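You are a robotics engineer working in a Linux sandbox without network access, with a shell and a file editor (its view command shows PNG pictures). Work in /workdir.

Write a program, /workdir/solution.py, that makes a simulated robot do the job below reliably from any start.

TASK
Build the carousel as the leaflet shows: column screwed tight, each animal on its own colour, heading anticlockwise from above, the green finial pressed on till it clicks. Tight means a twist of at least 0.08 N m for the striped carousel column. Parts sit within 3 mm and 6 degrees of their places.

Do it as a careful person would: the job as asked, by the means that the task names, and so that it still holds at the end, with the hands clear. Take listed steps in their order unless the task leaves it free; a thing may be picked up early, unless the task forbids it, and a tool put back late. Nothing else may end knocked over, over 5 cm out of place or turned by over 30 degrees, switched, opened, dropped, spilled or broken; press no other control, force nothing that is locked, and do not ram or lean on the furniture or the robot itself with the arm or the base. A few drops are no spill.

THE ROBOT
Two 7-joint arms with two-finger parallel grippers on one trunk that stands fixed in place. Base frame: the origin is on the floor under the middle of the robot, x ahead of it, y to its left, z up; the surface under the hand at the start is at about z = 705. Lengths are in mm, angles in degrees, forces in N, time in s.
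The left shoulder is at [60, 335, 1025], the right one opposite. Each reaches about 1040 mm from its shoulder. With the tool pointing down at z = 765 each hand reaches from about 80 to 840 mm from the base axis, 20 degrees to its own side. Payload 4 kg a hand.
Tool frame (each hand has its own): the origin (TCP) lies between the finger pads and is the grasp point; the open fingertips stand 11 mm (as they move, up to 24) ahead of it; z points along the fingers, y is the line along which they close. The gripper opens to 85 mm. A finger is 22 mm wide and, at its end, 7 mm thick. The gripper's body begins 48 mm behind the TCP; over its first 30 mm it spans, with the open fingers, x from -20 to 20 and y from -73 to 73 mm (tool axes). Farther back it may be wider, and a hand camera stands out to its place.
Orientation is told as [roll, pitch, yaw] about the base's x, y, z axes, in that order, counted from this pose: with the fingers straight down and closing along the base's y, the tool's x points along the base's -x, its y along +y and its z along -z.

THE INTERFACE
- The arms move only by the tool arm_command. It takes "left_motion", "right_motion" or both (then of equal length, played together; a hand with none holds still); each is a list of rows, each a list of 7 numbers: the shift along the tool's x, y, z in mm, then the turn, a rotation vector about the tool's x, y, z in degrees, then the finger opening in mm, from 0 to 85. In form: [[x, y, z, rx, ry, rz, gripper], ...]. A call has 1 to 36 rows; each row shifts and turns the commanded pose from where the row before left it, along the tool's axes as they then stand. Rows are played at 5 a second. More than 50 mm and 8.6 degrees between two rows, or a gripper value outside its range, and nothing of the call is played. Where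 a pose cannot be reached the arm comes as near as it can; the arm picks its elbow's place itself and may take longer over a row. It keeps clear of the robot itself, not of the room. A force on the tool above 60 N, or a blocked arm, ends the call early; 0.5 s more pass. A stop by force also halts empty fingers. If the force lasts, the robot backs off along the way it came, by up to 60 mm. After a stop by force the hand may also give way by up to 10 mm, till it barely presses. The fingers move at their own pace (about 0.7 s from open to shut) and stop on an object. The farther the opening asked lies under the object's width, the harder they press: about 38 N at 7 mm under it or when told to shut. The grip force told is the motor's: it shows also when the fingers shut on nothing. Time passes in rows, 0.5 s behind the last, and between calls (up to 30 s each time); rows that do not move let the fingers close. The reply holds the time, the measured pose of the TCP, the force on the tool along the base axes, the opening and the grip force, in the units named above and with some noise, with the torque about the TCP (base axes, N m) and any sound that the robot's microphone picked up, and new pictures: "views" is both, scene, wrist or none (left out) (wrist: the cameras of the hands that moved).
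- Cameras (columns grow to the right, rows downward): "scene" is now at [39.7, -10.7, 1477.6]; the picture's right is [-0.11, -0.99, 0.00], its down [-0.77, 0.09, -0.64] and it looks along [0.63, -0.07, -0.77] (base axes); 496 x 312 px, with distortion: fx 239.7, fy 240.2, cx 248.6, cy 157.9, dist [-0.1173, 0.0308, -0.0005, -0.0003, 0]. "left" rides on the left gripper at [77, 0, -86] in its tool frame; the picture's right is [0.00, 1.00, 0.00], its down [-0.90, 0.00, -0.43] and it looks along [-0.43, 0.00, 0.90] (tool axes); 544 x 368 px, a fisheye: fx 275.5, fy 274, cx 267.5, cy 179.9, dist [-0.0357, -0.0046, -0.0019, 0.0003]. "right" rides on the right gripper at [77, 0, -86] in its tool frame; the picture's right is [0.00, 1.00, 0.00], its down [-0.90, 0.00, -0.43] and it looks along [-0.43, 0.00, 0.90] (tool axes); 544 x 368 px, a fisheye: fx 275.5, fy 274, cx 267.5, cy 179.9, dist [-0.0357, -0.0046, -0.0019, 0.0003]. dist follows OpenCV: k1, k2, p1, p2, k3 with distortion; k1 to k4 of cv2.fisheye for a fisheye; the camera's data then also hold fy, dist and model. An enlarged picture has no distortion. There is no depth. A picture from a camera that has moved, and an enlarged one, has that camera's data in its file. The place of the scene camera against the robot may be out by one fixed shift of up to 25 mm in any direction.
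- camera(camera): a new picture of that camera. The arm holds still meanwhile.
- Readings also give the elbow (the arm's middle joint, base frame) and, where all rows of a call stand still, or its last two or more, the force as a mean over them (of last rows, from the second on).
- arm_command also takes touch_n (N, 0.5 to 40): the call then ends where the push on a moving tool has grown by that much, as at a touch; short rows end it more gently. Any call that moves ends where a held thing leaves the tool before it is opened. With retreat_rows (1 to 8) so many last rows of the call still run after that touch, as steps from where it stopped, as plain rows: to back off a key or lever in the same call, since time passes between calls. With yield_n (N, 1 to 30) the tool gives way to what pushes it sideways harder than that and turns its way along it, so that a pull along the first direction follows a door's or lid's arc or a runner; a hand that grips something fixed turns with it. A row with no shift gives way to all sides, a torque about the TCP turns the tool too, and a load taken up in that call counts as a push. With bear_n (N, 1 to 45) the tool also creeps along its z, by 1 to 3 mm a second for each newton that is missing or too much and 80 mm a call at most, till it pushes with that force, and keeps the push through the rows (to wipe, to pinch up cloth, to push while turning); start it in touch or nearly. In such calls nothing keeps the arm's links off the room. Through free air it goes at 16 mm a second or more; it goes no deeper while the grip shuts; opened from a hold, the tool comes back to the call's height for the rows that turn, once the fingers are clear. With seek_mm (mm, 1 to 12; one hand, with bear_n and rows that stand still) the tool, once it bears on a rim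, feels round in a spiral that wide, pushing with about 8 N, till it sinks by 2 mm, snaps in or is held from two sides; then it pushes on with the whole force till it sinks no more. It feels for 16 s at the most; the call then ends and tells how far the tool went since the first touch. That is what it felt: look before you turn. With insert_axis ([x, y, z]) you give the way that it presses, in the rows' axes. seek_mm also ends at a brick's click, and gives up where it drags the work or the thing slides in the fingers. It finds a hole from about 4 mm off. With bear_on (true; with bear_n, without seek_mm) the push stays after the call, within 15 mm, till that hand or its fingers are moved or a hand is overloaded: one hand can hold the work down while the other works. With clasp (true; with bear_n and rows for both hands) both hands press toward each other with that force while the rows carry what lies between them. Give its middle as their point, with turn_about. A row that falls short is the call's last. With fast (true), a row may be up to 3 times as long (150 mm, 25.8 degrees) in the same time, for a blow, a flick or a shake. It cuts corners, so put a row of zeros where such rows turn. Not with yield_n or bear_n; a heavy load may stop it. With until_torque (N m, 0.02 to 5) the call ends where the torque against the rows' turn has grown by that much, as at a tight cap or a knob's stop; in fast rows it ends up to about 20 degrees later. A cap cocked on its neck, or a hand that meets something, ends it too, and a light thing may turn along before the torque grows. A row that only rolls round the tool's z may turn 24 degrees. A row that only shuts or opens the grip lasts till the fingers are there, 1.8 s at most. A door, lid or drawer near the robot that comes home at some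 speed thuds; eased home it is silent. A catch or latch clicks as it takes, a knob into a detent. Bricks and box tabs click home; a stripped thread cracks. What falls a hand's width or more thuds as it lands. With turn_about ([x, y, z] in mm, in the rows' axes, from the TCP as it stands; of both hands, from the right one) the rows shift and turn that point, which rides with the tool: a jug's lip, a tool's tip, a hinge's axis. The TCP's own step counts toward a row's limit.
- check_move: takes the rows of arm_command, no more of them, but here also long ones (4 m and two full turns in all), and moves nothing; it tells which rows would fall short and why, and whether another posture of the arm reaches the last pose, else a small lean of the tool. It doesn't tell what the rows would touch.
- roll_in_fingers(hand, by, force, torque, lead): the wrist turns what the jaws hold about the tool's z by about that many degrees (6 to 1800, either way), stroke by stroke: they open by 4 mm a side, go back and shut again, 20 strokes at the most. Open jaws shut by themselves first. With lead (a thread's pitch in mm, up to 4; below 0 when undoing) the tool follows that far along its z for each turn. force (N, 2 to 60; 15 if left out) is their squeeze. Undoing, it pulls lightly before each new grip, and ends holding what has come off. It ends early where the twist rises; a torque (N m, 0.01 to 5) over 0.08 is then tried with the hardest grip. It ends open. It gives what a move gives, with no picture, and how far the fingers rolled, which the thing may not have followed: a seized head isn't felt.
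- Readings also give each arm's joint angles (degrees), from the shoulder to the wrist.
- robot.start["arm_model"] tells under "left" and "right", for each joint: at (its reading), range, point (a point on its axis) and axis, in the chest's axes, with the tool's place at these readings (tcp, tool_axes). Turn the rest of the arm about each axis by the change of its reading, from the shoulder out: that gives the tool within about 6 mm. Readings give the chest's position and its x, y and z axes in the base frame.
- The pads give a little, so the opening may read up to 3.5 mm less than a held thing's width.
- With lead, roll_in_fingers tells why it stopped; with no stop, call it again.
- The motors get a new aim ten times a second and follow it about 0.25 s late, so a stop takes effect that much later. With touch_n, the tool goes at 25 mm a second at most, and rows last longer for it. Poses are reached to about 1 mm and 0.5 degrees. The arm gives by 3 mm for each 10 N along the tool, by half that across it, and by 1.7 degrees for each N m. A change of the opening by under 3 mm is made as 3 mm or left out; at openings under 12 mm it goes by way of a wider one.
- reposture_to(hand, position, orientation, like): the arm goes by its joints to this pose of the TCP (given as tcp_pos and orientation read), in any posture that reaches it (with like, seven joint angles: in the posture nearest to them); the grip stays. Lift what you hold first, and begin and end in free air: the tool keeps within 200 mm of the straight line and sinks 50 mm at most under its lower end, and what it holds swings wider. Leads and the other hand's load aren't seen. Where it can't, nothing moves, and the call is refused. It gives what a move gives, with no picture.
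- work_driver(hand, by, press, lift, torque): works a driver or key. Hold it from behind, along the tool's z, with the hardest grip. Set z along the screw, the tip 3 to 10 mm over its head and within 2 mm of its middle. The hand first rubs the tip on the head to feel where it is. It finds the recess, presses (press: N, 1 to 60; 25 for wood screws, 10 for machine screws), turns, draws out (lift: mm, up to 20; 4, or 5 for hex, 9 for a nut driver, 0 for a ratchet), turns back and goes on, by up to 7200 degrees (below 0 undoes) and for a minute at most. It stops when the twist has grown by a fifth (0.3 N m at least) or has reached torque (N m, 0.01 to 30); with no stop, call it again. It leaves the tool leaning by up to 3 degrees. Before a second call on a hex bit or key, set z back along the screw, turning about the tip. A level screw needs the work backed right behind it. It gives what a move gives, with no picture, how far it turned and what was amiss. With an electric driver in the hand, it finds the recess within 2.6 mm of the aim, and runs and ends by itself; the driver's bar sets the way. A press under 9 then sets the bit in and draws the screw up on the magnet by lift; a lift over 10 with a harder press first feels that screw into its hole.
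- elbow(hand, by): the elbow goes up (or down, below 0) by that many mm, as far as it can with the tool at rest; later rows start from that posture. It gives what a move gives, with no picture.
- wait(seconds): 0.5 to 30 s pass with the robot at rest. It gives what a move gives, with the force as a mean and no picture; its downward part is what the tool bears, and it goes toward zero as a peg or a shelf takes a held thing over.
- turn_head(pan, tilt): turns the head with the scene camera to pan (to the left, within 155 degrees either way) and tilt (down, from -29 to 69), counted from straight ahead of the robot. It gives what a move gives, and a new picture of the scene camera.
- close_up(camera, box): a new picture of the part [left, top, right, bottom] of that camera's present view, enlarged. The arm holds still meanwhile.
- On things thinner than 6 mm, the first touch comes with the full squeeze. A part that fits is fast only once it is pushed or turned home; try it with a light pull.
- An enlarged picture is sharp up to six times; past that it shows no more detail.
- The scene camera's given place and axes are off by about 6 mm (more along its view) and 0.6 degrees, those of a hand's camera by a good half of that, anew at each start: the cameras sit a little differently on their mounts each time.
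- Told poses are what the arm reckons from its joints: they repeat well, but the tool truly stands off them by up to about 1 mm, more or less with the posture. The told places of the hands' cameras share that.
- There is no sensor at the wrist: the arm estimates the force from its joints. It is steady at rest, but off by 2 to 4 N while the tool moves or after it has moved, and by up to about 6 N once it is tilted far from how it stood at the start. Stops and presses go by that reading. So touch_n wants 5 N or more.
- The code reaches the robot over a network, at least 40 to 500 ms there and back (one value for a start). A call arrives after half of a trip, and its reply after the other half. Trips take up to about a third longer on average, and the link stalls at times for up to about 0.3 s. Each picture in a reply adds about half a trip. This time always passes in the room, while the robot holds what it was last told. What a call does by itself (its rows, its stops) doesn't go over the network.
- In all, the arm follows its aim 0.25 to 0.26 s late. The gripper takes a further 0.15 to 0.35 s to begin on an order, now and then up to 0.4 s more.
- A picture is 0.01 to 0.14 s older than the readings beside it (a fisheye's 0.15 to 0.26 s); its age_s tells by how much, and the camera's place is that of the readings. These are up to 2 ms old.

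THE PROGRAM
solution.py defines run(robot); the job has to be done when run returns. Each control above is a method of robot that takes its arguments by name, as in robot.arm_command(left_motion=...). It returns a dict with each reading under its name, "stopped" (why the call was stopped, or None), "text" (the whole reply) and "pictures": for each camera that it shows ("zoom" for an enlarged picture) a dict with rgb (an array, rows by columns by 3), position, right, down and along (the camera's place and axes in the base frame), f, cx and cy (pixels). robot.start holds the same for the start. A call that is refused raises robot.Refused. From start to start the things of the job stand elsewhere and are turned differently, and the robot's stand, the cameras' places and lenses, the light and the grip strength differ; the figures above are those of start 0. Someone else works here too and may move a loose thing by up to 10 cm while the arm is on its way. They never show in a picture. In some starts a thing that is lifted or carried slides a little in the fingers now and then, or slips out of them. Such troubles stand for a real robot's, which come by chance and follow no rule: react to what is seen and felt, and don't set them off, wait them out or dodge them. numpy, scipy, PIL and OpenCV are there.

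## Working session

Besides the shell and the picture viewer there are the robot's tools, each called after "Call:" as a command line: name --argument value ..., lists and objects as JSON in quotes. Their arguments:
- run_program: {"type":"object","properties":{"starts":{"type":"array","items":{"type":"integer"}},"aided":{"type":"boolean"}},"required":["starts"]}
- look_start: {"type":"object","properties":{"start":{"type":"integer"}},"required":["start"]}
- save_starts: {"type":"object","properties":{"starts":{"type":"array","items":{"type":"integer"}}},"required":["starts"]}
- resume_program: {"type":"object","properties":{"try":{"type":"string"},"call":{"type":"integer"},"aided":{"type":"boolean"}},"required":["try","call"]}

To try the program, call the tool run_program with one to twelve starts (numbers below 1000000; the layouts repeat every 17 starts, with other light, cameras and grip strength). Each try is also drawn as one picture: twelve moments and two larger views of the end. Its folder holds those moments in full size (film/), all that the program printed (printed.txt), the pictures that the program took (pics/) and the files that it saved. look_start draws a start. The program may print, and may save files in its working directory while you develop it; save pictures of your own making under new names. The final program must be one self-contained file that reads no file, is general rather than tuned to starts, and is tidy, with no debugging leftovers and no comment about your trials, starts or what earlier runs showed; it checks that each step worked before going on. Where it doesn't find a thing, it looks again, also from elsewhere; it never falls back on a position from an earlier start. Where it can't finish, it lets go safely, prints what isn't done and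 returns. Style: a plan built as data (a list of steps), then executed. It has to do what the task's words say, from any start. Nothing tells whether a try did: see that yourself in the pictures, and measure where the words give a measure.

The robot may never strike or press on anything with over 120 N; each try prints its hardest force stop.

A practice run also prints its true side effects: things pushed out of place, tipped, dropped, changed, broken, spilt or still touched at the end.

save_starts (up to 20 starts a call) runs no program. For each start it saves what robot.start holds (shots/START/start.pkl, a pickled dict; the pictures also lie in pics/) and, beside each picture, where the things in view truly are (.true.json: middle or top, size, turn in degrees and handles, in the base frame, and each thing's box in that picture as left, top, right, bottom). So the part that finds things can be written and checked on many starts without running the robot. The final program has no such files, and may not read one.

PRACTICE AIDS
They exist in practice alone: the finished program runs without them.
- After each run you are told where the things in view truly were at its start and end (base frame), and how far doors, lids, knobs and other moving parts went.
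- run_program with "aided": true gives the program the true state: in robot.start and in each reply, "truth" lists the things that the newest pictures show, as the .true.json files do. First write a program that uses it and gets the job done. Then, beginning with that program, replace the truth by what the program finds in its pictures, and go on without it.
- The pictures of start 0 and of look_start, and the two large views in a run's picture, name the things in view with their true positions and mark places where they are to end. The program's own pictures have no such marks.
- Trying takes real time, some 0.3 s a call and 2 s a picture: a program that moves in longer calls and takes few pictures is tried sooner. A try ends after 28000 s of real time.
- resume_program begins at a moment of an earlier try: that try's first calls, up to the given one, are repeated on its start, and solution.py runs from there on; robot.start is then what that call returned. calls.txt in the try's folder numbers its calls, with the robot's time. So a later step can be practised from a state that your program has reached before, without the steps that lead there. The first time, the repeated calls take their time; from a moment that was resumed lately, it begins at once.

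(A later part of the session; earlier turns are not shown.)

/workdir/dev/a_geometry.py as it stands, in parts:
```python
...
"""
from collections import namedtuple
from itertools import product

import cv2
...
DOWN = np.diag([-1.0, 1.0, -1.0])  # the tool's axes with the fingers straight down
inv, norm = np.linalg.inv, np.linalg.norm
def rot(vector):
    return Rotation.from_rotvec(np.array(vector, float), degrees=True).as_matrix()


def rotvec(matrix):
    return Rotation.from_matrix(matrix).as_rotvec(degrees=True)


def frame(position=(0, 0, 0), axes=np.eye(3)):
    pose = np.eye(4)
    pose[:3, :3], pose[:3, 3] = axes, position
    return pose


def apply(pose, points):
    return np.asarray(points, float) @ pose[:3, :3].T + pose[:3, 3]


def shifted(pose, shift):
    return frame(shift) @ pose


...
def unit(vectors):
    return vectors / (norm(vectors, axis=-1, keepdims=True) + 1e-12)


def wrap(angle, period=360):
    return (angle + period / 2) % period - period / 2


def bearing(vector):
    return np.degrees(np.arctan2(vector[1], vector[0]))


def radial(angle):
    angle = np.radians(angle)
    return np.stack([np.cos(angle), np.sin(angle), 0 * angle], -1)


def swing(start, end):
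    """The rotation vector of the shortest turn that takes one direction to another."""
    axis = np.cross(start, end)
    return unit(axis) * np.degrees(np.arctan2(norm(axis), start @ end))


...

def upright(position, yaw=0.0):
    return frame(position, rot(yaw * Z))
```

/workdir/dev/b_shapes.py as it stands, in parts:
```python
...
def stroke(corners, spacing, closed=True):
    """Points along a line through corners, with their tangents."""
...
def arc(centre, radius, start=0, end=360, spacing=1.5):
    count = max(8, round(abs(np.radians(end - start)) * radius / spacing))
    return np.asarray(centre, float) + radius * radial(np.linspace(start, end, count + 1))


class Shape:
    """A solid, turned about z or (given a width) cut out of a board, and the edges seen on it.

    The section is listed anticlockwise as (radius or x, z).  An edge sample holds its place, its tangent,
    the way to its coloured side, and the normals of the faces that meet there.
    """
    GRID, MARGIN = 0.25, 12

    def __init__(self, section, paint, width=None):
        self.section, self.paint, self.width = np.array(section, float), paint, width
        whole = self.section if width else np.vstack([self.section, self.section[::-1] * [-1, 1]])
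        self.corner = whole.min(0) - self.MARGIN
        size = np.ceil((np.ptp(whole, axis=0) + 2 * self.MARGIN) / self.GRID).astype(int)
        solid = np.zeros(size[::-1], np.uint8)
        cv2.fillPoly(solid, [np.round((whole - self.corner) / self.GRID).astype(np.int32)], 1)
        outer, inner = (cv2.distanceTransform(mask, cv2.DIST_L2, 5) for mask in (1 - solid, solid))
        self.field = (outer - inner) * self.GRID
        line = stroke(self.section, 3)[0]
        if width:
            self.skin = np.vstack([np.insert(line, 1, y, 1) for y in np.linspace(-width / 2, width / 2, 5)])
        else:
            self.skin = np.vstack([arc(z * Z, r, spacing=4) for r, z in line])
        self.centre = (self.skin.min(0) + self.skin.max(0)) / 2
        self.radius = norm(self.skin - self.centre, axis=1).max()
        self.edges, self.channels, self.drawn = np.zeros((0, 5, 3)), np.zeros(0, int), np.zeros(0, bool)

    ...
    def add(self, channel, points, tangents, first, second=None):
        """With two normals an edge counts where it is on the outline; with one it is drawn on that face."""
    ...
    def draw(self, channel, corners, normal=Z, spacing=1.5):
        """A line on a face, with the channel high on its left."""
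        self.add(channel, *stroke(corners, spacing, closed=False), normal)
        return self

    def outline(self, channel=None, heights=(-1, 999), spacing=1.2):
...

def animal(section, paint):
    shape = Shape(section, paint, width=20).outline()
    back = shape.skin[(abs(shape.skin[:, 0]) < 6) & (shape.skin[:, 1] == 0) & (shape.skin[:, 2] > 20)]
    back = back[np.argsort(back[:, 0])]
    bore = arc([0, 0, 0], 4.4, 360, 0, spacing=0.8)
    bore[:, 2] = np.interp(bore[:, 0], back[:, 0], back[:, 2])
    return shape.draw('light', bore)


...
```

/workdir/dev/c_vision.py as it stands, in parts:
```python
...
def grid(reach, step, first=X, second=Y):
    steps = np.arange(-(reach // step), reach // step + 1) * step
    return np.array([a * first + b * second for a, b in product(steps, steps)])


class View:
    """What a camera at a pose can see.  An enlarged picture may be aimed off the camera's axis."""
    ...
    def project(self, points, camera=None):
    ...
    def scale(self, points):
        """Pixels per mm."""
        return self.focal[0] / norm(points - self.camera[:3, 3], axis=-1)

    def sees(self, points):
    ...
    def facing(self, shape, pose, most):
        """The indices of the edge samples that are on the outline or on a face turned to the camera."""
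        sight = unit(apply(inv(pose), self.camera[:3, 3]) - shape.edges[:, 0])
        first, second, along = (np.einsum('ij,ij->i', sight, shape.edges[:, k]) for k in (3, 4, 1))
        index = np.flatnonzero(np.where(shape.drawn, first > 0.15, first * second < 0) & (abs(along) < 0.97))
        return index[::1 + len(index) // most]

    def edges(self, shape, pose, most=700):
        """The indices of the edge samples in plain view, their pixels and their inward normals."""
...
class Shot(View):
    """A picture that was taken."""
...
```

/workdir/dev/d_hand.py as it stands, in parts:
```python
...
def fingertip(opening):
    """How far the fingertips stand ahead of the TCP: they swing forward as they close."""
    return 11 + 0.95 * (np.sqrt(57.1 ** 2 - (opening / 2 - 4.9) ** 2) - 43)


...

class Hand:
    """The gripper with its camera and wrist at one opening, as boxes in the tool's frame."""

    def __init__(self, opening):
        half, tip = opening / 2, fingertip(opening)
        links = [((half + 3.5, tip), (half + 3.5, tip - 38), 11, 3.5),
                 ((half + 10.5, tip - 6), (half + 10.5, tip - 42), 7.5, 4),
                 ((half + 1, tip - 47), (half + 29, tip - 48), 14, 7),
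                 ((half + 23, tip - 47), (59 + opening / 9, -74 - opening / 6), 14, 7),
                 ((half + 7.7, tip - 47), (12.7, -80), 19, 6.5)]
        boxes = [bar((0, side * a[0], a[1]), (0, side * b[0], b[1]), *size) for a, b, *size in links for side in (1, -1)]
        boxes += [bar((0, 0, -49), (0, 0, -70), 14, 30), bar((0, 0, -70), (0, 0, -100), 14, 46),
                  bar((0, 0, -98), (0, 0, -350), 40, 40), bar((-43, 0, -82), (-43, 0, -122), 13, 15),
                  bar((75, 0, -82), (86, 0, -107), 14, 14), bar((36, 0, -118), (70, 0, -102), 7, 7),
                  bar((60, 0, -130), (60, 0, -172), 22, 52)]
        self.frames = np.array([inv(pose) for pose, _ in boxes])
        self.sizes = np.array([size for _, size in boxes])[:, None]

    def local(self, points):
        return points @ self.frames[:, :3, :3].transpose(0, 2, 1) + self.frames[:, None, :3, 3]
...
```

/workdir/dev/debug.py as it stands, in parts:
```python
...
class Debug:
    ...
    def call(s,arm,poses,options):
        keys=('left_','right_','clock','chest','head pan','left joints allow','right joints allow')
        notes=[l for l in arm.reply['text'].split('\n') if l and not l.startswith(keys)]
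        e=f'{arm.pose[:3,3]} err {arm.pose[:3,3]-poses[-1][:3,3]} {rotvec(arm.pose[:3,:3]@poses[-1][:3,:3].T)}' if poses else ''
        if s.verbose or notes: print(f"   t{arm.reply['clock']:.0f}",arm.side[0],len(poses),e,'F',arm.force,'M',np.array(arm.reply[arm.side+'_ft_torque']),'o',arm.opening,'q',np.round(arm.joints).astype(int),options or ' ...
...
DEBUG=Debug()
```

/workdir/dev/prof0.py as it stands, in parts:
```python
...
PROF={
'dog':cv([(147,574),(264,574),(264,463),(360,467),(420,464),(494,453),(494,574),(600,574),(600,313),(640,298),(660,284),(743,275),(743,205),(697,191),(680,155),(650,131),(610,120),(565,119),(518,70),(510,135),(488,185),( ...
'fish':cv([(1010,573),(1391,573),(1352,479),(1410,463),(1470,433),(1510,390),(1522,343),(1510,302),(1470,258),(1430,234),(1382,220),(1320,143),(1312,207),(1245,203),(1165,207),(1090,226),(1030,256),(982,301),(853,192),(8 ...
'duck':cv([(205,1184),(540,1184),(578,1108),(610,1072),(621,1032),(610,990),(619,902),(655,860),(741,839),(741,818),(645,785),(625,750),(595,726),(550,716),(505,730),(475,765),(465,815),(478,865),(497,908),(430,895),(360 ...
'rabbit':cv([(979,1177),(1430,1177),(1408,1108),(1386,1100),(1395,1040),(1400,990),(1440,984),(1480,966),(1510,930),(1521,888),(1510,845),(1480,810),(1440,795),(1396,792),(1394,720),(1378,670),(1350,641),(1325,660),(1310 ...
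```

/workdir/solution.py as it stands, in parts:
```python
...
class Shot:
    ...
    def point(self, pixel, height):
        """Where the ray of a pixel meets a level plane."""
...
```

View /workdir/tmp/a.jpg

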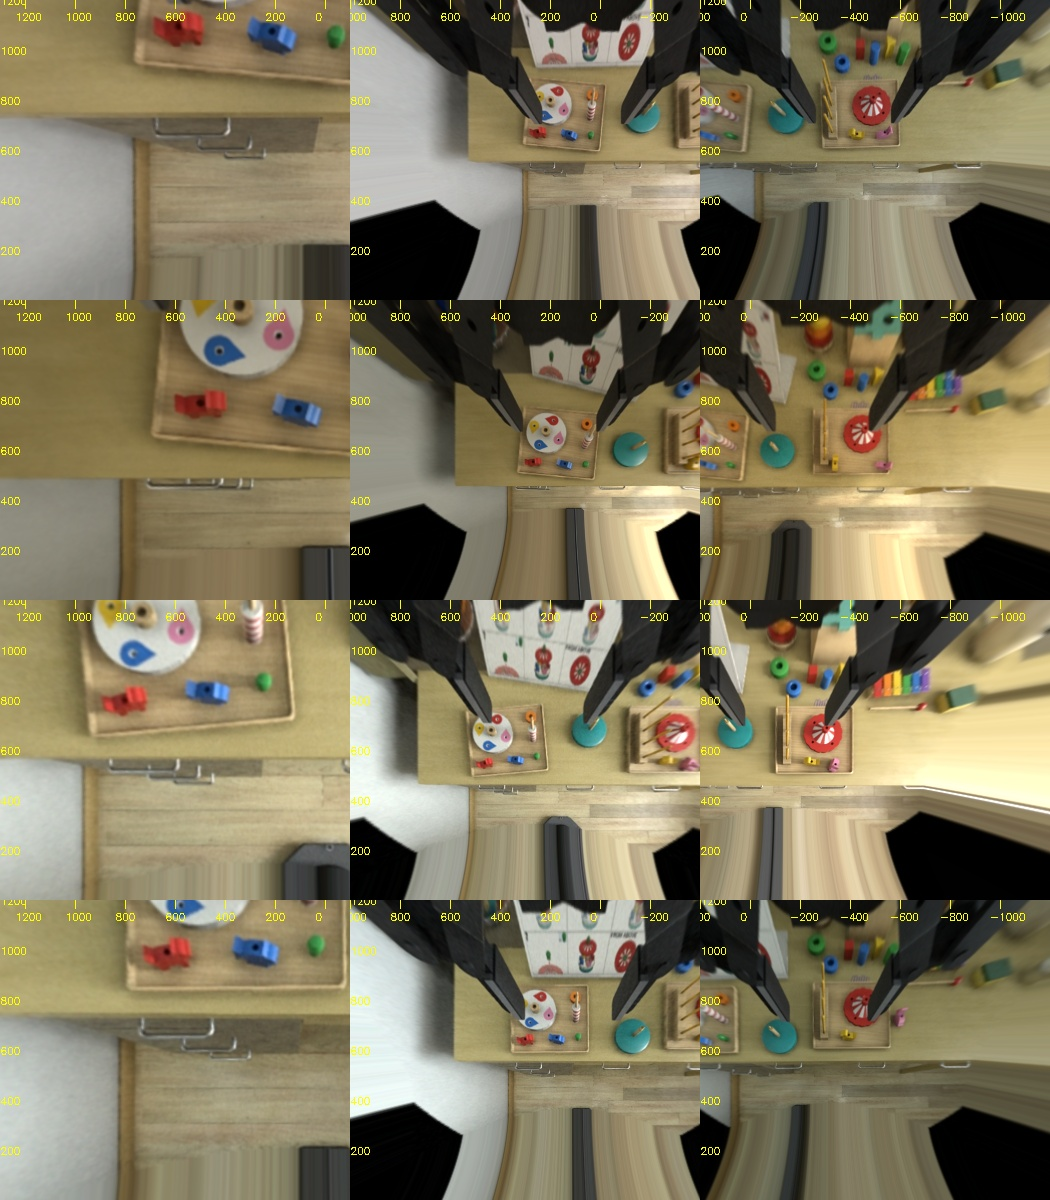

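```bash
cd /workdir; python3 - <<'EOF'
s=open('dev/a_geometry.py').read()
s=s.replace("from collections import namedtuple\n","from collections import namedtuple\nfrom functools import lru_cache\n")
s=s.replace("np.arctan2(vector[1], vector[0])","np.arctan2(vector[..., 1], vector[..., 0])")
s=s.replace('''def upright(position, yaw=0.0):
    return frame(position, rot(yaw * Z))
''','''def upright(position, yaw=0.0):
    return frame(position, rot(yaw * Z))


def angle_between(first, second):
    return np.degrees(np.arccos(np.clip((unit(first) * unit(second)).sum(-1), -1, 1)))


def apart(first, second):
    """The distance and the angle between two poses."""
    cosine = ((first[:3, :3] * second[:3, :3]).sum() - 1) / 2
    return norm(first[:3, 3] - second[:3, 3]), np.degrees(np.arccos(np.clip(cosine, -1, 1)))


def attitude(yaw, pitch=0.0):
    """The tool's axes at a yaw; a pitch leans the tool away from its camera's side."""
    return rot(yaw * Z) @ rot(pitch * Y) @ DOWN
''')
open('dev/a_geometry.py','w').write(s)
s=open('dev/b_shapes.py').read()
s=s.replace("GRID, MARGIN = 0.25, 12","GRID, MARGIN = 0.25, 30")
s=s.replace("""        line = stroke(self.section, 3)[0]
        if width:""","""        line = np.vstack([self.section, stroke(self.section, 4)[0]])
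        if width:""")
s=s.replace("arc(z * Z, r, spacing=4) for r, z in line])","arc(z * Z, r, spacing=max(3, r / 6)) for r, z in line if r > 0])")
a=s.index('def animal(')
s=s[:a]+'''def board(length, width, height, paint='wood'):
    return Shape([(-length / 2, 0), (length / 2, 0), (length / 2, height), (-length / 2, height)], paint, width)


class Rim(Shape):
    """The wall round a tray."""

    def __init__(self):
        super().__init__(board(260, 300, 14).section, 'tray', 300)
        self.outline(spacing=6)
        self.skin = np.vstack([stroke([(x, y, 14), (-x, y, 14), (-x, -y, 14), (x, -y, 14)], 4)[0]
                               for x, y in ((130, 150), (122, 142))])

    def distance(self, points):
        return np.maximum(super().distance(points), (np.array([122, 142]) - abs(points[..., :2])).min(-1))


def animal(section, paint):
    shape = Shape(section, paint, width=20).outline()
    back = shape.skin[(abs(shape.skin[:, 0]) < 7) & (shape.skin[:, 1] == 0) & (shape.skin[:, 2] > 20)]
    back = back[np.argsort(back[:, 0])]
    bore = arc([0, 0, 0], 4.4, 360, 0, spacing=1.5)
    bore[:, 2] = np.interp(bore[:, 0], back[:, 0], back[:, 2])
    return shape.draw('light', bore)


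def foot():
    return Shape([(0, 0), (61, 0), (66, 3.3), (66, 14.5), (20, 20), (7, 20), (7, 61), (4, 61), (4, 72), (0, 72)],
                 'teal').outline(heights=(0, 19), spacing=2)


def ring():
    shape = Shape([(7.4, 0), (19, 0), (20, 1), (20, 11), (19, 12), (7.4, 12)], 'orange').outline(spacing=0.8)
    return shape.draw('orange', arc(12 * Z, 7.4, 360, 0, 0.8))


def platform():
    shape = Shape([(0, 0), (75, 0), (75, 14), (16, 14), (16, 28), (0, 28)], 'white').outline(heights=(0, 14), spacing=3)
    patch = np.vstack([arc([53, 0, 14], 19, 160, 420), [[61, 17.2, 14], [42.7, 32, 14], [36.5, 9.4, 14]]])
    for angle, paint in zip(range(0, 360, 90), PATCHES):
        turn = rot(angle * Z).T
        shape.draw(paint, patch @ turn).draw(paint, arc([53, 0, 14], 5.7, 360, 0) @ turn)
    return shape


def column():
    shape = Shape([(0, 0), (13, 0), (13, 62), (12, 63), (4.5, 63), (4.5, 101), (3, 101), (3, 109), (0, 109)], 'red')
    out = radial(np.arange(0, 360, 5))
    for low in 5.8 + 15 * np.arange(4):
        shape.outline(heights=(low + 1.5, low + 4.5), spacing=0.7)
        for height, way in ((low, 1), (low + 6, -1)):
            shape.add('red', 13 * out + height * Z, way * np.cross(Z, out), out)
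    return shape


def canopy():
    shape = Shape([(0, 0), (74, 0), (74, 8), (42, 8), (13, 26), (13, 38), (0, 38)], 'red')
    angles = np.arange(0, 360, 1.5)
    rim, along = stroke((72.4 + 2.2 * abs(np.sin(np.radians(8 * angles))))[:, None] * radial(angles), 3)
    for face, height in ((-Z, 0), (Z, 8)):
        shape.add('red', rim + height * Z, along, face, np.cross(along, Z))
    for angle in range(0, 360, 45):
        white = [13.3 * radial(angle + 33.75) + 26 * Z, *arc(8.6 * Z, 42, angle + 33.75, angle + 11.25),
                 13.3 * radial(angle + 11.25) + 26 * Z]
        shape.draw('red', white, unit(18 * radial(angle + 22.5) + 29 * Z))
    for angle in range(0, 360, 90):
        shape.draw('light', arc(53 * radial(angle) + 8 * Z, 4.9, 360, 0, 0.8))
    return shape


def pole():
    return Shape([(0, 0), (2.6, 0), (4, 1.5), (4, 98.5), (2.6, 100), (0, 100)], 'yellow').outline(spacing=0.8)


def finial():
    return Shape([(0, 0), (8.8, 0), (8.8, 9.3), (11.6, 16), (11.5, 18.7), (8, 25), (1, 27.2), (0, 27.2)],
                 'green').outline(spacing=0.6)


PATCHES = ['red', 'yellow', 'blue', 'pink']  # anticlockwise round the platform

# The animals' side views as x, z pairs, the nose toward +x and the bore along x = 0.
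PROFILES = {
@@PROFILES@@}


'''
import sys,textwrap; sys.path.insert(0,'dev')
from prof0 import PROF
t=''
for k in ('dog','duck','fish','rabbit'):
    body=', '.join(f'({round(a,1)+0:g},~{round(b,1)+0:g})' for a,b in PROF[k])
    t+=textwrap.fill(f"'{k}':~[{body}],",120,initial_indent='    ',subsequent_indent=' '*(9+len(k))).replace('~',' ')+'\n'
s=s.replace('@@PROFILES@@',t)
s=s.replace("return shape.draw('orange', arc(12 * Z, 7.4, 360, 0, 0.8))","return shape.draw('light', arc(12 * Z, 7.4, 360, 0, 1.5))")
open('dev/b_shapes.py','w').write(s)
s=open('dev/d_hand.py').read()
s=s.replace('''class Hand:
    """The gripper with its camera and wrist at one opening, as boxes in the tool's frame."""
''','''@lru_cache(None)
class Hand:
    """The gripper with its camera and wrist at one opening, as boxes in the tool's frame."""
''')
s=s.replace('''        self.sizes = np.array([size for _, size in boxes])[:, None]
''','''        self.sizes = np.array([size for _, size in boxes])[:, None]
        self.corners = np.vstack([apply(pose, np.array(list(product((-1, 1), repeat=3))) * size) for pose, size in boxes])
''')
s=s.lstrip('\n')
open('dev/d_hand.py','w').write(s)
EOF
cat > dev/d_parts.py <<'EOF'
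# --------------------------------------------------------------------------------------------- parts

TABLE, TABLE_Z = ((380, 960), (-760, 620)), 705  # where things are looked for, and the height of the top
RIM, TRAY_FLOOR, RACK = Rim(), board(260, 300, 6), board(200, 30, 20)

# The pads close along closing on a line of the part: centre, and half its length along line either way.
Pinch = namedtuple('Pinch', 'centre closing line half width')
# pose: the tool in the part's frame with the fingertips at the pinch's centre; bites: how much farther
# they may go, deepest first, each with the length of line that then lies on the pads.
Grasp = namedtuple('Grasp', 'pose width bites')


def round_pinches(low, high, width):
    return [Pinch((low + high) / 2 * Z, radial(angle), Z, (high - low) / 2, width) for angle in range(0, 180, 15)]


def animal_pinches(tail, nose, head):
    """From nose to tail, which leaves the bore free, and by the cheeks."""
    tail, nose, head = (np.insert(np.array(point, float), 1, 0) for point in (tail, nose, head))
    return [Pinch((tail + nose) / 2, unit(nose - tail), Y, 10, norm(nose - tail)), Pinch(head, Y, Z, 6, 20)]


def grasps_of(pinch):
    for lean, side in product((0, 5, 10, 15, 20, 25, 30, 37, 45, 53, 60), (1, -1)):
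        for way in {lean, -lean}:
            ahead = rot(way * pinch.closing) @ unit(pinch.closing[2] * pinch.closing - Z)
            axes = np.stack([np.cross(side * pinch.closing, ahead), side * pinch.closing, ahead], 1)
            line = np.outer(np.arange(0.25 - pinch.half, pinch.half, 0.5), pinch.line @ axes)
            bites = [(bite, ((abs(line[:, 0]) < 11) & (line[:, 2] < bite)).sum() / 2) for bite in np.arange(13, -9, -1.5)]
            yield Grasp(frame(pinch.centre - fingertip(pinch.width) * ahead, axes), pinch.width,
                        [(bite, length) for bite, length in bites if length >= 5])


class Part:
    """A kind of part.

    seat: its place in the frame of the carousel (under the foot's middle, x toward the red patch);
    entry: how far above its seat it comes free; proud: how far above it rests till it is driven home;
    period: the turn after which it looks the same (0 if round); turns: the ways round it may sit;
    lying: turns that lay it on its side; aslant: how far off its axis it has to be seen from.
    """

    def __init__(self, shape, pinches, seat, entry, proud=0, period=0, turns=range(0, 360, 15), lying=(), aslant=0):
        self.shape, self.seat, self.entry, self.proud = shape, seat, entry, proud
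        self.period, self.turns, self.aslant = period, turns, aslant
        self.grasps = [grasp for pinch in pinches for grasp in grasps_of(pinch)
                       if angle_between(apply(grasp.pose, [77, 0, -86]) - shape.centre, Z) >= aslant]
        self.yaws = np.arange(0, period or 1, 6 if shape.radius > 60 else 15)
        self.rests = [self.rest(yaw * Z) for yaw in self.yaws]
        self.rests += [self.rest(yaw * Z, turn) for turn in lying for yaw in range(0, 360, 8 if aslant else 15)]

    def rest(self, yaw, turn=(0, 0, 0)):
        """The part's pose with its centre over the origin, as it rests on the plane z = 0."""
        pose = frame(axes=rot(yaw) @ rot(turn))
        return shifted(pose, [*-apply(pose, self.shape.centre)[:2], -apply(pose, self.shape.skin)[:, 2].min()])


POLES = [f'{paint} pole' for paint in PATCHES]
ANIMALS = {'dog': [(-27.9, 30.8), (29.7, 30.8), (17, 30)], 'duck': [(-27.6, 28), (29.9, 29), (14, 31)],
           'fish': [(-27.9, 19.2), (27.8, 19.2), (16, 20)], 'rabbit': [(-27.8, 9), (27.9, 26.5), (19, 25)]}
PARTS = {
    'foot': Part(foot(), round_pinches(42, 60, 14), upright(0 * Z), 0),
    'ring': Part(ring(), round_pinches(1, 11, 40), upright(20 * Z), 52),
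    'platform': Part(platform(), round_pinches(15, 28, 32), upright(32 * Z), 40, period=360),
    'column': Part(column(), round_pinches(47, 62, 26), upright(61 * Z), 11, proud=6.3, lying=[90 * Y], aslant=22),
    **{name: Part(pole(), round_pinches(74, 98, 8), upright(53 * radial(90 * k) + 35 * Z), 11, lying=[90 * Y], aslant=22)
       for k, name in enumerate(POLES)},
    **{name: Part(animal(PROFILES[name], PATCHES[k]), animal_pinches(*ANIMALS[name]),
                  upright(53 * radial(90 * k) + 46 * Z, 90 * k + 90), 89, period=360, turns=[0], lying=[90 * X, -90 * X])
       for k, name in enumerate(ANIMALS)},
    'canopy': Part(canopy(), round_pinches(27, 38, 26), upright(123.5 * Z), 46.5, period=90, turns=range(0, 360, 90)),
    'finial': Part(finial(), round_pinches(11, 23, 23), upright(161.5 * Z), 8.5, proud=4, lying=[81 * Y]),
}


EOF
cat > dev/e_arm.py <<'EOF'
# ----------------------------------------------------------------------------------------------- arm

class Trouble(Exception):
    """A step did not go as it should."""


def camera_pose(picture):
    axes = np.array([picture['right'], picture['down'], picture['along']], float).T
    return frame(picture['position'], Rotation.from_matrix(axes).as_matrix())


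def tool_yaw(poses):
    """The tool's turn about the vertical that is left once its lean is taken out."""
    x, z = poses[..., :3, 0], poses[..., :3, 2]
    return bearing(-x - x[..., 2:] / (1.0001 - z[..., 2:]) * z)


def clear_way(tool):
    """The steepest way up that keeps the pads in their planes."""
    return unit(Z - tool[2, 1] * tool[:3, 1])


class Arm:
    UPPER, FORE, WRIST = 421, 314, 309.5  # shoulder to elbow, elbow to wrist, wrist to TCP
    LONGEST, SHORTEST = 728, 290  # from the shoulder to the wrist

    def __init__(self, robot, side):
        self.robot, self.side, self.sign = robot, side, 1 if side == 'left' else -1
        self.shoulder = np.array([60, 335 * self.sign, 1025])
        self.heard = ''
        self.read(robot.start)
        self.gap = min(self.opening, 85)
        self.lens = robot.start['pictures'][side]
        self.told_mount, self.correction = inv(self.pose) @ camera_pose(self.lens), np.eye(4)
        self.holds, self.held, self.width = None, None, None  # the part in the fingers, its pose there, its width

    @property
    def mount(self):
        return self.told_mount @ self.correction

    def read(self, reply):
        def reading(name):
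            return np.array(reply[f'{self.side}_{name}'], float)
        turn = Rotation.from_euler('xyz', reading('orientation'), degrees=True).as_matrix()
        self.pose, self.opening = frame(reading('tcp_pos'), turn @ DOWN), float(reading('opening'))
        self.force, self.torque, self.joints = reading('contact_force'), reading('ft_torque'), reading('joint angles')
        self.heard += ''.join(line for line in reply['text'].splitlines() if line.startswith('heard'))
        return reply

    def wrist(self, poses):
        return poses[..., :3, 3] - self.WRIST * poses[..., :3, 2] - self.shoulder

    def roll(self, poses):
        """About what the last joint reads."""
        return wrap(160 - self.sign * (tool_yaw(poses) - bearing(self.wrist(poses)))) + 20

    def strain(self, poses):
        """A cost for how awkward poses are to the arm; infinite out of its reach."""
        wrist = self.wrist(poses)
        span = norm(wrist, axis=-1)
        slope = np.arcsin(wrist[..., 2] / span) - np.arccos(
            np.clip((span ** 2 + self.FORE ** 2 - self.UPPER ** 2) / (2 * span * self.FORE), -1, 1))
        forearm = np.cos(slope)[..., None] * radial(bearing(wrist)) + np.sin(slope)[..., None] * Z
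        bend, roll = angle_between(forearm, poses[..., :3, 2]), abs(self.roll(poses))
        cost = (angle_between(poses[..., :3, 2], -Z) + 0.05 * roll + 0.5 * np.maximum(roll - 140, 0)
                + 0.4 * np.maximum(span - 695, 0) + np.maximum(30 - bend, 0))
        return np.where((span < self.LONGEST) & (span > self.SHORTEST) & (bend > 12) & (bend < 112), cost, np.inf)

    def drawn_in(self, pose):
        """The pose, moved level toward the shoulder if it is out of reach."""
        wrist = self.wrist(pose)
        excess = norm(wrist[:2]) - np.sqrt((self.LONGEST - 3) ** 2 - wrist[2] ** 2)
        return shifted(pose, -max(excess, 0) * radial(bearing(wrist)))

    def path(self, end, start=None, step=45.0):
        """Poses along the straight line, with the turn taken the way that the last joint allows."""
        start = self.pose if start is None else start
        yaw, lean, end_lean = tool_yaw(start), swing(-Z, start[:3, 2]), swing(-Z, end[:3, 2])
        turn, shift = wrap(tool_yaw(end) - yaw), end[:3, 3] - start[:3, 3]
        if abs(turn) > 25:
            roll = self.joints[6] + wrap(self.roll(start) - self.joints[6])
            roll -= self.sign * (turn - wrap(bearing(self.wrist(end)) - bearing(self.wrist(start))))
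            turn -= self.sign * 360 * round((self.roll(end) - roll) / 360)
        count = int(np.ceil(max(norm(shift) / step, np.hypot(turn, norm(end_lean - lean)) / 8.1, 1)))
        return [frame(start[:3, 3] + t * shift, rot(lean + t * (end_lean - lean)) @ attitude(yaw + t * turn))
                for t in np.arange(1, count + 1) / count]

    def play(self, rows, **options):
        """Plays rows of a shift and a turn; false if the call was stopped."""
        rows = [[*map(float, row), float(self.gap)] for row in rows]
        for first in range(0, len(rows), 36):
            reply = self.read(self.robot.arm_command(**{f'{self.side}_motion': rows[first:first + 36]}, **options))
            DEBUG.call(self, reply, len(rows), options)
            if self.holds and self.opening < max(self.width - 9, 2):
                self.holds = None
                raise Trouble('it slipped out of the fingers')
            if reply['stopped']:
                return False
        return True

    def follow(self, poses, **options):
        steps = [inv(a) @ b for a, b in zip([self.pose] + poses, poses)]
        return self.play([[*step[:3, 3], *rotvec(step[:3, :3])] for step in steps], **options)

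    def move(self, pose, step=45.0, **options):
        return self.follow(self.path(pose, step=step), **options)

    def shift(self, shift, step=25.0, **options):
        return self.move(shifted(self.pose, shift), step, **options)

    def grip(self, gap):
        self.gap = float(np.clip(gap, 0, 85))
        self.play(np.zeros((1, 6)))

    def shot(self, centre=None, radius=None):
        """A picture from the hand's camera: the whole view, or enlarged on a ball."""
        if centre is None:
            picture = self.read(self.robot.camera(camera=self.side))['pictures'][self.side]
        else:
            view = View(self.lens, self.pose @ self.mount)
            half = np.clip(radius * view.scale(centre) * 1.05, 45, 180)
            middle = np.clip(view.project(centre), half, view.size - half)
            box = [*map(float, middle - half), *map(float, middle + half)]
            picture = self.read(self.robot.close_up(camera=self.side, box=box))['pictures']['zoom']
        told = camera_pose(picture)
        aim = (self.pose @ self.told_mount)[:3, :3].T @ told[:3, :3]
        shot = Shot(picture, told @ frame(axes=aim.T) @ self.correction, aim)
        shot.hand = [(Hand(round(self.opening)), self.pose)]
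        DEBUG.shot(self, shot)
        return shot


EOF
cat > dev/f_world.py <<'EOF'
# --------------------------------------------------------------------------------- world and planning

Target = namedtuple('Target', 'pose cost hub')  # where a part may go, and how the carousel has to stand for it
Move = namedtuple('Move', 'cost arm grasp width target')


class World:
    """What is known of the things on the table, and the choice of moves among them."""

    def __init__(self, arms):
        self.arms = arms
        self.loose, self.built, self.hub = {}, [], np.eye(4)  # poses of loose parts; the carousel's parts and frame
        self.trays = {}
        self.floor, self.back = TABLE_Z + 120, np.inf  # the hands keep above floor, and before the things at the back
        self.failed = []  # (part, tool pose) of grasps that did not work

    def pose(self, name, hub=None):
        for arm in self.arms:
            if arm.holds == name:
                return arm.pose @ arm.held
        return self.seat(name, hub) if name in self.built else self.loose[name]

    def seat(self, name, hub=None):
        return (self.hub if hub is None else hub) @ PARTS[name].seat

    def rack(self):
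        return self.trays['right'] @ upright([0, 105, 6])

    def bodies(self, skip=None, hub=None):
        """Shapes and poses of all that stands on the table."""
        names = [name for name in [*self.loose, *self.built] if name != skip]
        trays = [(shape, pose) for pose in self.trays.values() for shape in (RIM, TRAY_FLOOR)]
        return ([(PARTS[name].shape, self.pose(name, hub)) for name in names] + trays
                + ([(RACK, self.rack())] if 'right' in self.trays else []))

    def ground(self, point):
        """The height of what a thing would rest on there."""
        line = np.array([[*point[:2], z] for z in np.arange(TABLE_Z, TABLE_Z + 140, 0.5)])
        supports = [TRAY_FLOOR, RACK] + [PARTS[name].shape for name in ('foot', 'platform', 'canopy') if name in self.built]
        return max([TABLE_Z] + [line[shape.distance(apply(inv(pose), line)) < 0.2, 2].max(initial=0)
                                for shape, pose in self.bodies() if shape in supports])

    def gaps(self, tool, opening, bodies, load=np.zeros((0, 3))):
        """The room between a hand (with the points of its load) and the table, the back and each body near it."""
        hand = Hand(round(opening))
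        points = apply(tool, np.vstack([hand.corners, load]))
        low, high = points.min(0), points.max(0)
        gaps = [low[2] - self.floor, self.back - (points[:, 0] - 0.45 * (points[:, 2] - TABLE_Z)).max()]
        for shape, pose in bodies:
            centre = apply(pose, shape.centre)
            if norm(centre - np.clip(centre, low, high)) < shape.radius + 30:
                skin = apply(pose, shape.skin)
                skin = skin[((skin > low - 30) & (skin < high + 30)).all(1)]
                gaps.append(min(shape.distance(apply(inv(pose), points)).min(),
                                hand.distance(apply(inv(tool), skin)).min(initial=30)))
        return np.array(gaps)

    def crowding(self, tool, width, name, pose, hub=None, open_by=13):
        """A cost for how little room the hand has at a part, open and shut; infinite if too little."""
        shut = tool @ frame((fingertip(width) - fingertip(width + 6)) * Z)
        cost = 0
        for hand in ((shut, width + 6), (tool, width + open_by)):
            gaps = self.gaps(*hand, self.bodies(name, hub))
            if gaps.min() < 2.2 or self.gaps(*hand, [(PARTS[name].shape, pose)]).min() < 1.8:
                return np.inf
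            cost += np.maximum(10 - gaps, 0).sum()
        return cost

    def deepest(self, name, pose, grasp):
        """The cost of a grasp with the deepest bite that there is room for, and its pose."""
        def crowding(bite):
            return self.crowding(pose @ grasp.pose @ frame(bite * Z), grasp.width, name, pose)
        if grasp.bites and crowding(grasp.bites[-1][0]) < np.inf:
            for bite, length in grasp.bites:
                cost = crowding(bite) + 2 * max(12 - length, 0)
                if cost < np.inf:
                    cost += 40 * sum(part == name and apart(tool, pose @ grasp.pose)[1] < 25 for part, tool in self.failed)
                    return cost, grasp.pose @ frame(bite * Z)
        return np.inf, None

    @staticmethod
    def strain(arm, tools, rise):
        """The strain of reaching tools from above."""
        return np.maximum(arm.strain(tools), arm.strain(shifted(tools, rise * Z)))

    def transfer(self, name, pose, targets, accept=None):
        """The cheapest move that takes a part from a pose to one of the targets in one grasp, or None."""
        part = PARTS[name]
        grasps = np.array([grasp.pose for grasp in part.grasps])
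        goals = np.array([target.pose for target in targets])[None] @ grasps[:, None]
        costs = np.array([self.strain(arm, pose @ grasps, 35)[:, None] + self.strain(arm, goals, part.entry + 10)
                          for arm in self.arms]) + [target.cost for target in targets]
        costs += 40 * np.array([grasp.width == 20 for grasp in part.grasps])[:, None]  # by the cheeks only if need be
        deepest = lru_cache(None)(lambda g: self.deepest(name, pose, part.grasps[g]))
        accepted = lru_cache(None)(lambda t: accept is None or accept(targets[t]))
        best, checks = Move(np.inf, None, None, None, None), 0
        for a, g, t in zip(*np.unravel_index(np.argsort(costs, axis=None), costs.shape)):
            if costs[a, g, t] >= best.cost or checks > (60 if best.arm else 1500):
                break
            cost, grasp = deepest(g)
            if cost + costs[a, g, t] < best.cost:
                target, width, checks = targets[t], part.grasps[g].width, checks + 1
                cost += costs[a, g, t] + self.crowding(target.pose @ grasp, width, name, target.pose, target.hub, 10)
                if cost < best.cost and accepted(t):
                    best = Move(cost, self.arms[a], grasp, width, target)
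        return best if best.arm else None

    def delivery(self, arm, targets):
        """The cheapest target for the part that an arm holds, or None."""
        tools = np.array([target.pose for target in targets]) @ inv(arm.held)
        costs = self.strain(arm, tools, PARTS[arm.holds].entry + 10) + [target.cost for target in targets]
        costs += [0.03 * abs(arm.roll(tool) - arm.roll(arm.pose)) for tool in tools]
        for t in np.argsort(costs)[:40]:
            if costs[t] < np.inf:
                gaps = self.gaps(tools[t], arm.width + 10, self.bodies())
                costs[t] += 2 * np.maximum(10 - gaps, 0).sum() if gaps.min() > 1 else np.inf
        t = min(np.argsort(costs)[:40], key=lambda t: costs[t])
        return targets[t] if costs[t] < np.inf else None

    def seats(self, name, turning=False):
        """The part's places on the carousel; with turning, also those that a turn of the platform gives."""
        hubs = [(self.hub @ upright(0 * Z, by), 30 + abs(by) / 10) for by in range(-150, 181, 30) if by and turning]
        return [Target(self.seat(name, hub) @ upright(0 * Z, turn), cost, hub)
                for hub, cost in [(self.hub, 0)] + hubs for turn in PARTS[name].turns]

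    def clearings(self, name):
        """Upright places for a part on free, flat ground in the trays."""
        shape = PARTS[name].shape
        reach = norm(shape.skin[:, :2], axis=1).max()
        others = np.vstack([apply(pose, body.skin) for body, pose in self.bodies(name) if body is not TRAY_FLOOR])
        spots = np.vstack([apply(pose, grid(90, 30) + 6 * Z) for pose in self.trays.values()])
        room = np.array([norm(others[:, :2] - spot[:2], axis=1).min() for spot in spots]) - reach
        costs = np.maximum(45 - room, 0) + norm(spots - self.hub[:3, 3], axis=1) / 15 + np.where(room > 8, 0, np.inf)
        chosen = []
        for k in np.argsort(costs):
            if costs[k] < np.inf and all(norm(spots[k] - spots[j]) > 80 for j in chosen):
                chosen.append(k)
        return [Target(upright(spots[k], yaw), costs[k], None) for k in chosen[:6] for yaw in range(0, 360, 30)]

    def load(self, arm):
        return apply(arm.held, PARTS[arm.holds].shape.skin[::3]) if arm.holds else np.zeros((0, 3))

    def route(self, arm, goal):
        """Poses that lead to a goal: straight if there is room, else up, across and down."""
        bodies, load, opening = self.bodies(), self.load(arm), max(arm.opening, arm.gap)

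        def room(pose):
            return self.gaps(pose, opening, bodies, load).min()
        for rise in range(-30, 300, 30):
            level = max(arm.pose[2, 3], goal[2, 3]) + rise
            start, end = (pose if rise < 0 else arm.drawn_in(shifted(pose, (level - pose[2, 3]) * Z))
                          for pose in (arm.pose, goal))
            if all(room(pose) > 18 for pose in [start] + arm.path(end, start, step=20)):
                break
        legs = [arm.path(start), arm.path(end, start), arm.path(goal, end)]
        return [arm.drawn_in(pose) for leg in legs[:2] for pose in leg + leg[-1:]] + legs[2]

    def viewpoint(self, arm, name, pose, near, unlike=(), distance=None):
        """A pose of the tool, close to the pose near, from which a part shows well."""
        part, mount = PARTS[name], arm.mount
        centre, distance = apply(pose, part.shape.centre), distance or 175 + 1.2 * part.shape.radius
        attitudes = [near[:3, :3]] + [attitude(*angles) for angles in product(range(0, 360, 30), (-15, 0, 15, 30, 45))]
        options = []
        for axes, gaze, stretch in product(attitudes, (0, 12, 24), (1, 1.2, 1.5)):
            sight = axes @ mount[:3, :3] @ rot(gaze * X) @ Z
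            tool = frame(centre - stretch * distance * sight - axes @ mount[:3, 3], axes)
            slant, (shift, turn) = angle_between(sight, -Z), apart(tool, near)
            if part.aslant <= slant < 50 and all(angle_between(sight, other) > 28 for other in unlike):
                options.append((shift / 45 + turn / 8 + 8 * (stretch - 1) + max(slant - 32, 0) / 4 + arm.strain(tool) / 15, tool))
        bodies, load, best = self.bodies(), self.load(arm), (np.inf, None)
        for cost, tool in sorted(options, key=lambda option: option[0]):
            if cost >= best[0]:
                break
            if self.gaps(tool, max(arm.opening, arm.gap), bodies, load).min() > 22:
                view = View(arm.lens, tool @ mount)
                view.blockers = [(Hand(round(max(arm.gap, arm.opening * bool(arm.holds)))), tool)] + self.blockers(name)
                view.blockers += [(PARTS[arm.holds].shape, tool @ arm.held)] if arm.holds else []
                seen = view.sees(apply(pose, part.shape.edges[view.facing(part.shape, pose, 70), 0]))
                best = min(best, (cost + 40 * (1 - seen.mean()) ** 2 * 2, tool), key=lambda option: option[0])
        if best[1] is None:
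            raise Trouble(f'the {arm.side} hand finds no view of the {name}')
        return best[1]

    def blockers(self, name):
        return [(shape, pose) for shape, pose in self.bodies(name) if shape not in (RIM, TRAY_FLOOR)]

    def touch_plan(self, tips, hubs, width, skip, closing=None):
        """The arm and its poses, all turned alike, that bring the fingertips to each of tips in turn."""
        options = []
        for arm, yaw, pitch in product(self.arms, range(0, 360, 15), (0, 6, -6, 12, -12, 18, -18, 25, -25)):
            axes = attitude(yaw, pitch)
            tools = np.array([frame(tip - fingertip(width) * axes[:, 2], axes) for tip in tips])
            across = 0 if closing is None else 8 * abs(closing @ np.cross(axes[:, 1], Z))
            options.append((self.strain(arm, tools, 20).max() + across, arm, tools))
        for cost, arm, tools in sorted(options, key=lambda option: option[0]):
            if cost < np.inf and all(self.gaps(tool, width + 12, self.bodies(skip, hub)).min() > 5
                                     for tool, hub in list(zip(tools, hubs))[::2]):
                return arm, list(tools)
        raise Trouble(f'no hand can reach the {skip}')


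EOF
```

```text
(no output)
```

```bash
cd /workdir; wc -l dev/[a-g]_*.py; tail -5 dev/f_world.py; cat > dev/vt_head.py <<'EOF'
EOF
rm dev/vt_head.py; python3 - <<'EOF'
import time
t=time.time()
for f in ('a_geometry','b_shapes','c_vision','d_hand','d_parts','e_arm','f_world'): exec(open(f'/workdir/dev/{f}.py').read())
print(time.time()-t)
for n,p in PARTS.items(): print(n,len(p.grasps),len(p.rests),len(p.shape.skin),len(p.shape.edges),round(p.shape.radius,1),p.shape.centre.round(1))
for y in (0,50,180,-100): print(y,tool_yaw(frame(axes=rot([20,10,0])@attitude(y))))
print(attitude(180,25)[:,2])
EOF
```

```text
   98 dev/a_geometry.py
  215 dev/b_shapes.py
  187 dev/c_vision.py
   50 dev/d_hand.py
   75 dev/d_parts.py
  132 dev/e_arm.py
  201 dev/f_world.py
  958 total
                                     for tool, hub in list(zip(tools, hubs))[::2]):
                return arm, list(tools)
        raise Trouble(f'no hand can reach the {skip}')


1.3024096488952637
foot 504 1 1631 3126 73.7 [ 0.  0. 36.]
ring 504 1 566 3549 20.6 [ 0. -0.  6.]
platform 504 60 1762 1220 76.3 [ 0.  0. 14.]
column 336 46 815 2106 56.0 [ 0.  -0.  54.5]
red pole 288 46 288 11532 50.1 [ 0.  0. 50.]
yellow pole 288 46 288 11532 50.1 [ 0.  0. 50.]
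blue pole 288 46 288 11532 50.1 [ 0.  0. 50.]
pink pole 288 46 288 11532 50.1 [ 0.  0. 50.]
dog 84 72 420 714 32.0 [ 0.9  0.  21. ]
duck 84 72 370 652 32.4 [ 1.1  0.  19.5]
fish 84 72 345 627 32.7 [-0.   0.  17.9]
rabbit 84 72 430 804 32.4 [ 0.1  0.  22.4]
canopy 504 15 1661 1072 76.4 [ 0. -0. 19.]
finial 504 25 322 5557 16.2 [ 0.   0.  13.6]
0 8.952588663275027e-05
50 49.99991832966584
180 -179.9999104741134
-100 -100.00010709174367
[ 4.22618262e-01 -5.17558102e-17 -9.06307787e-01]
```

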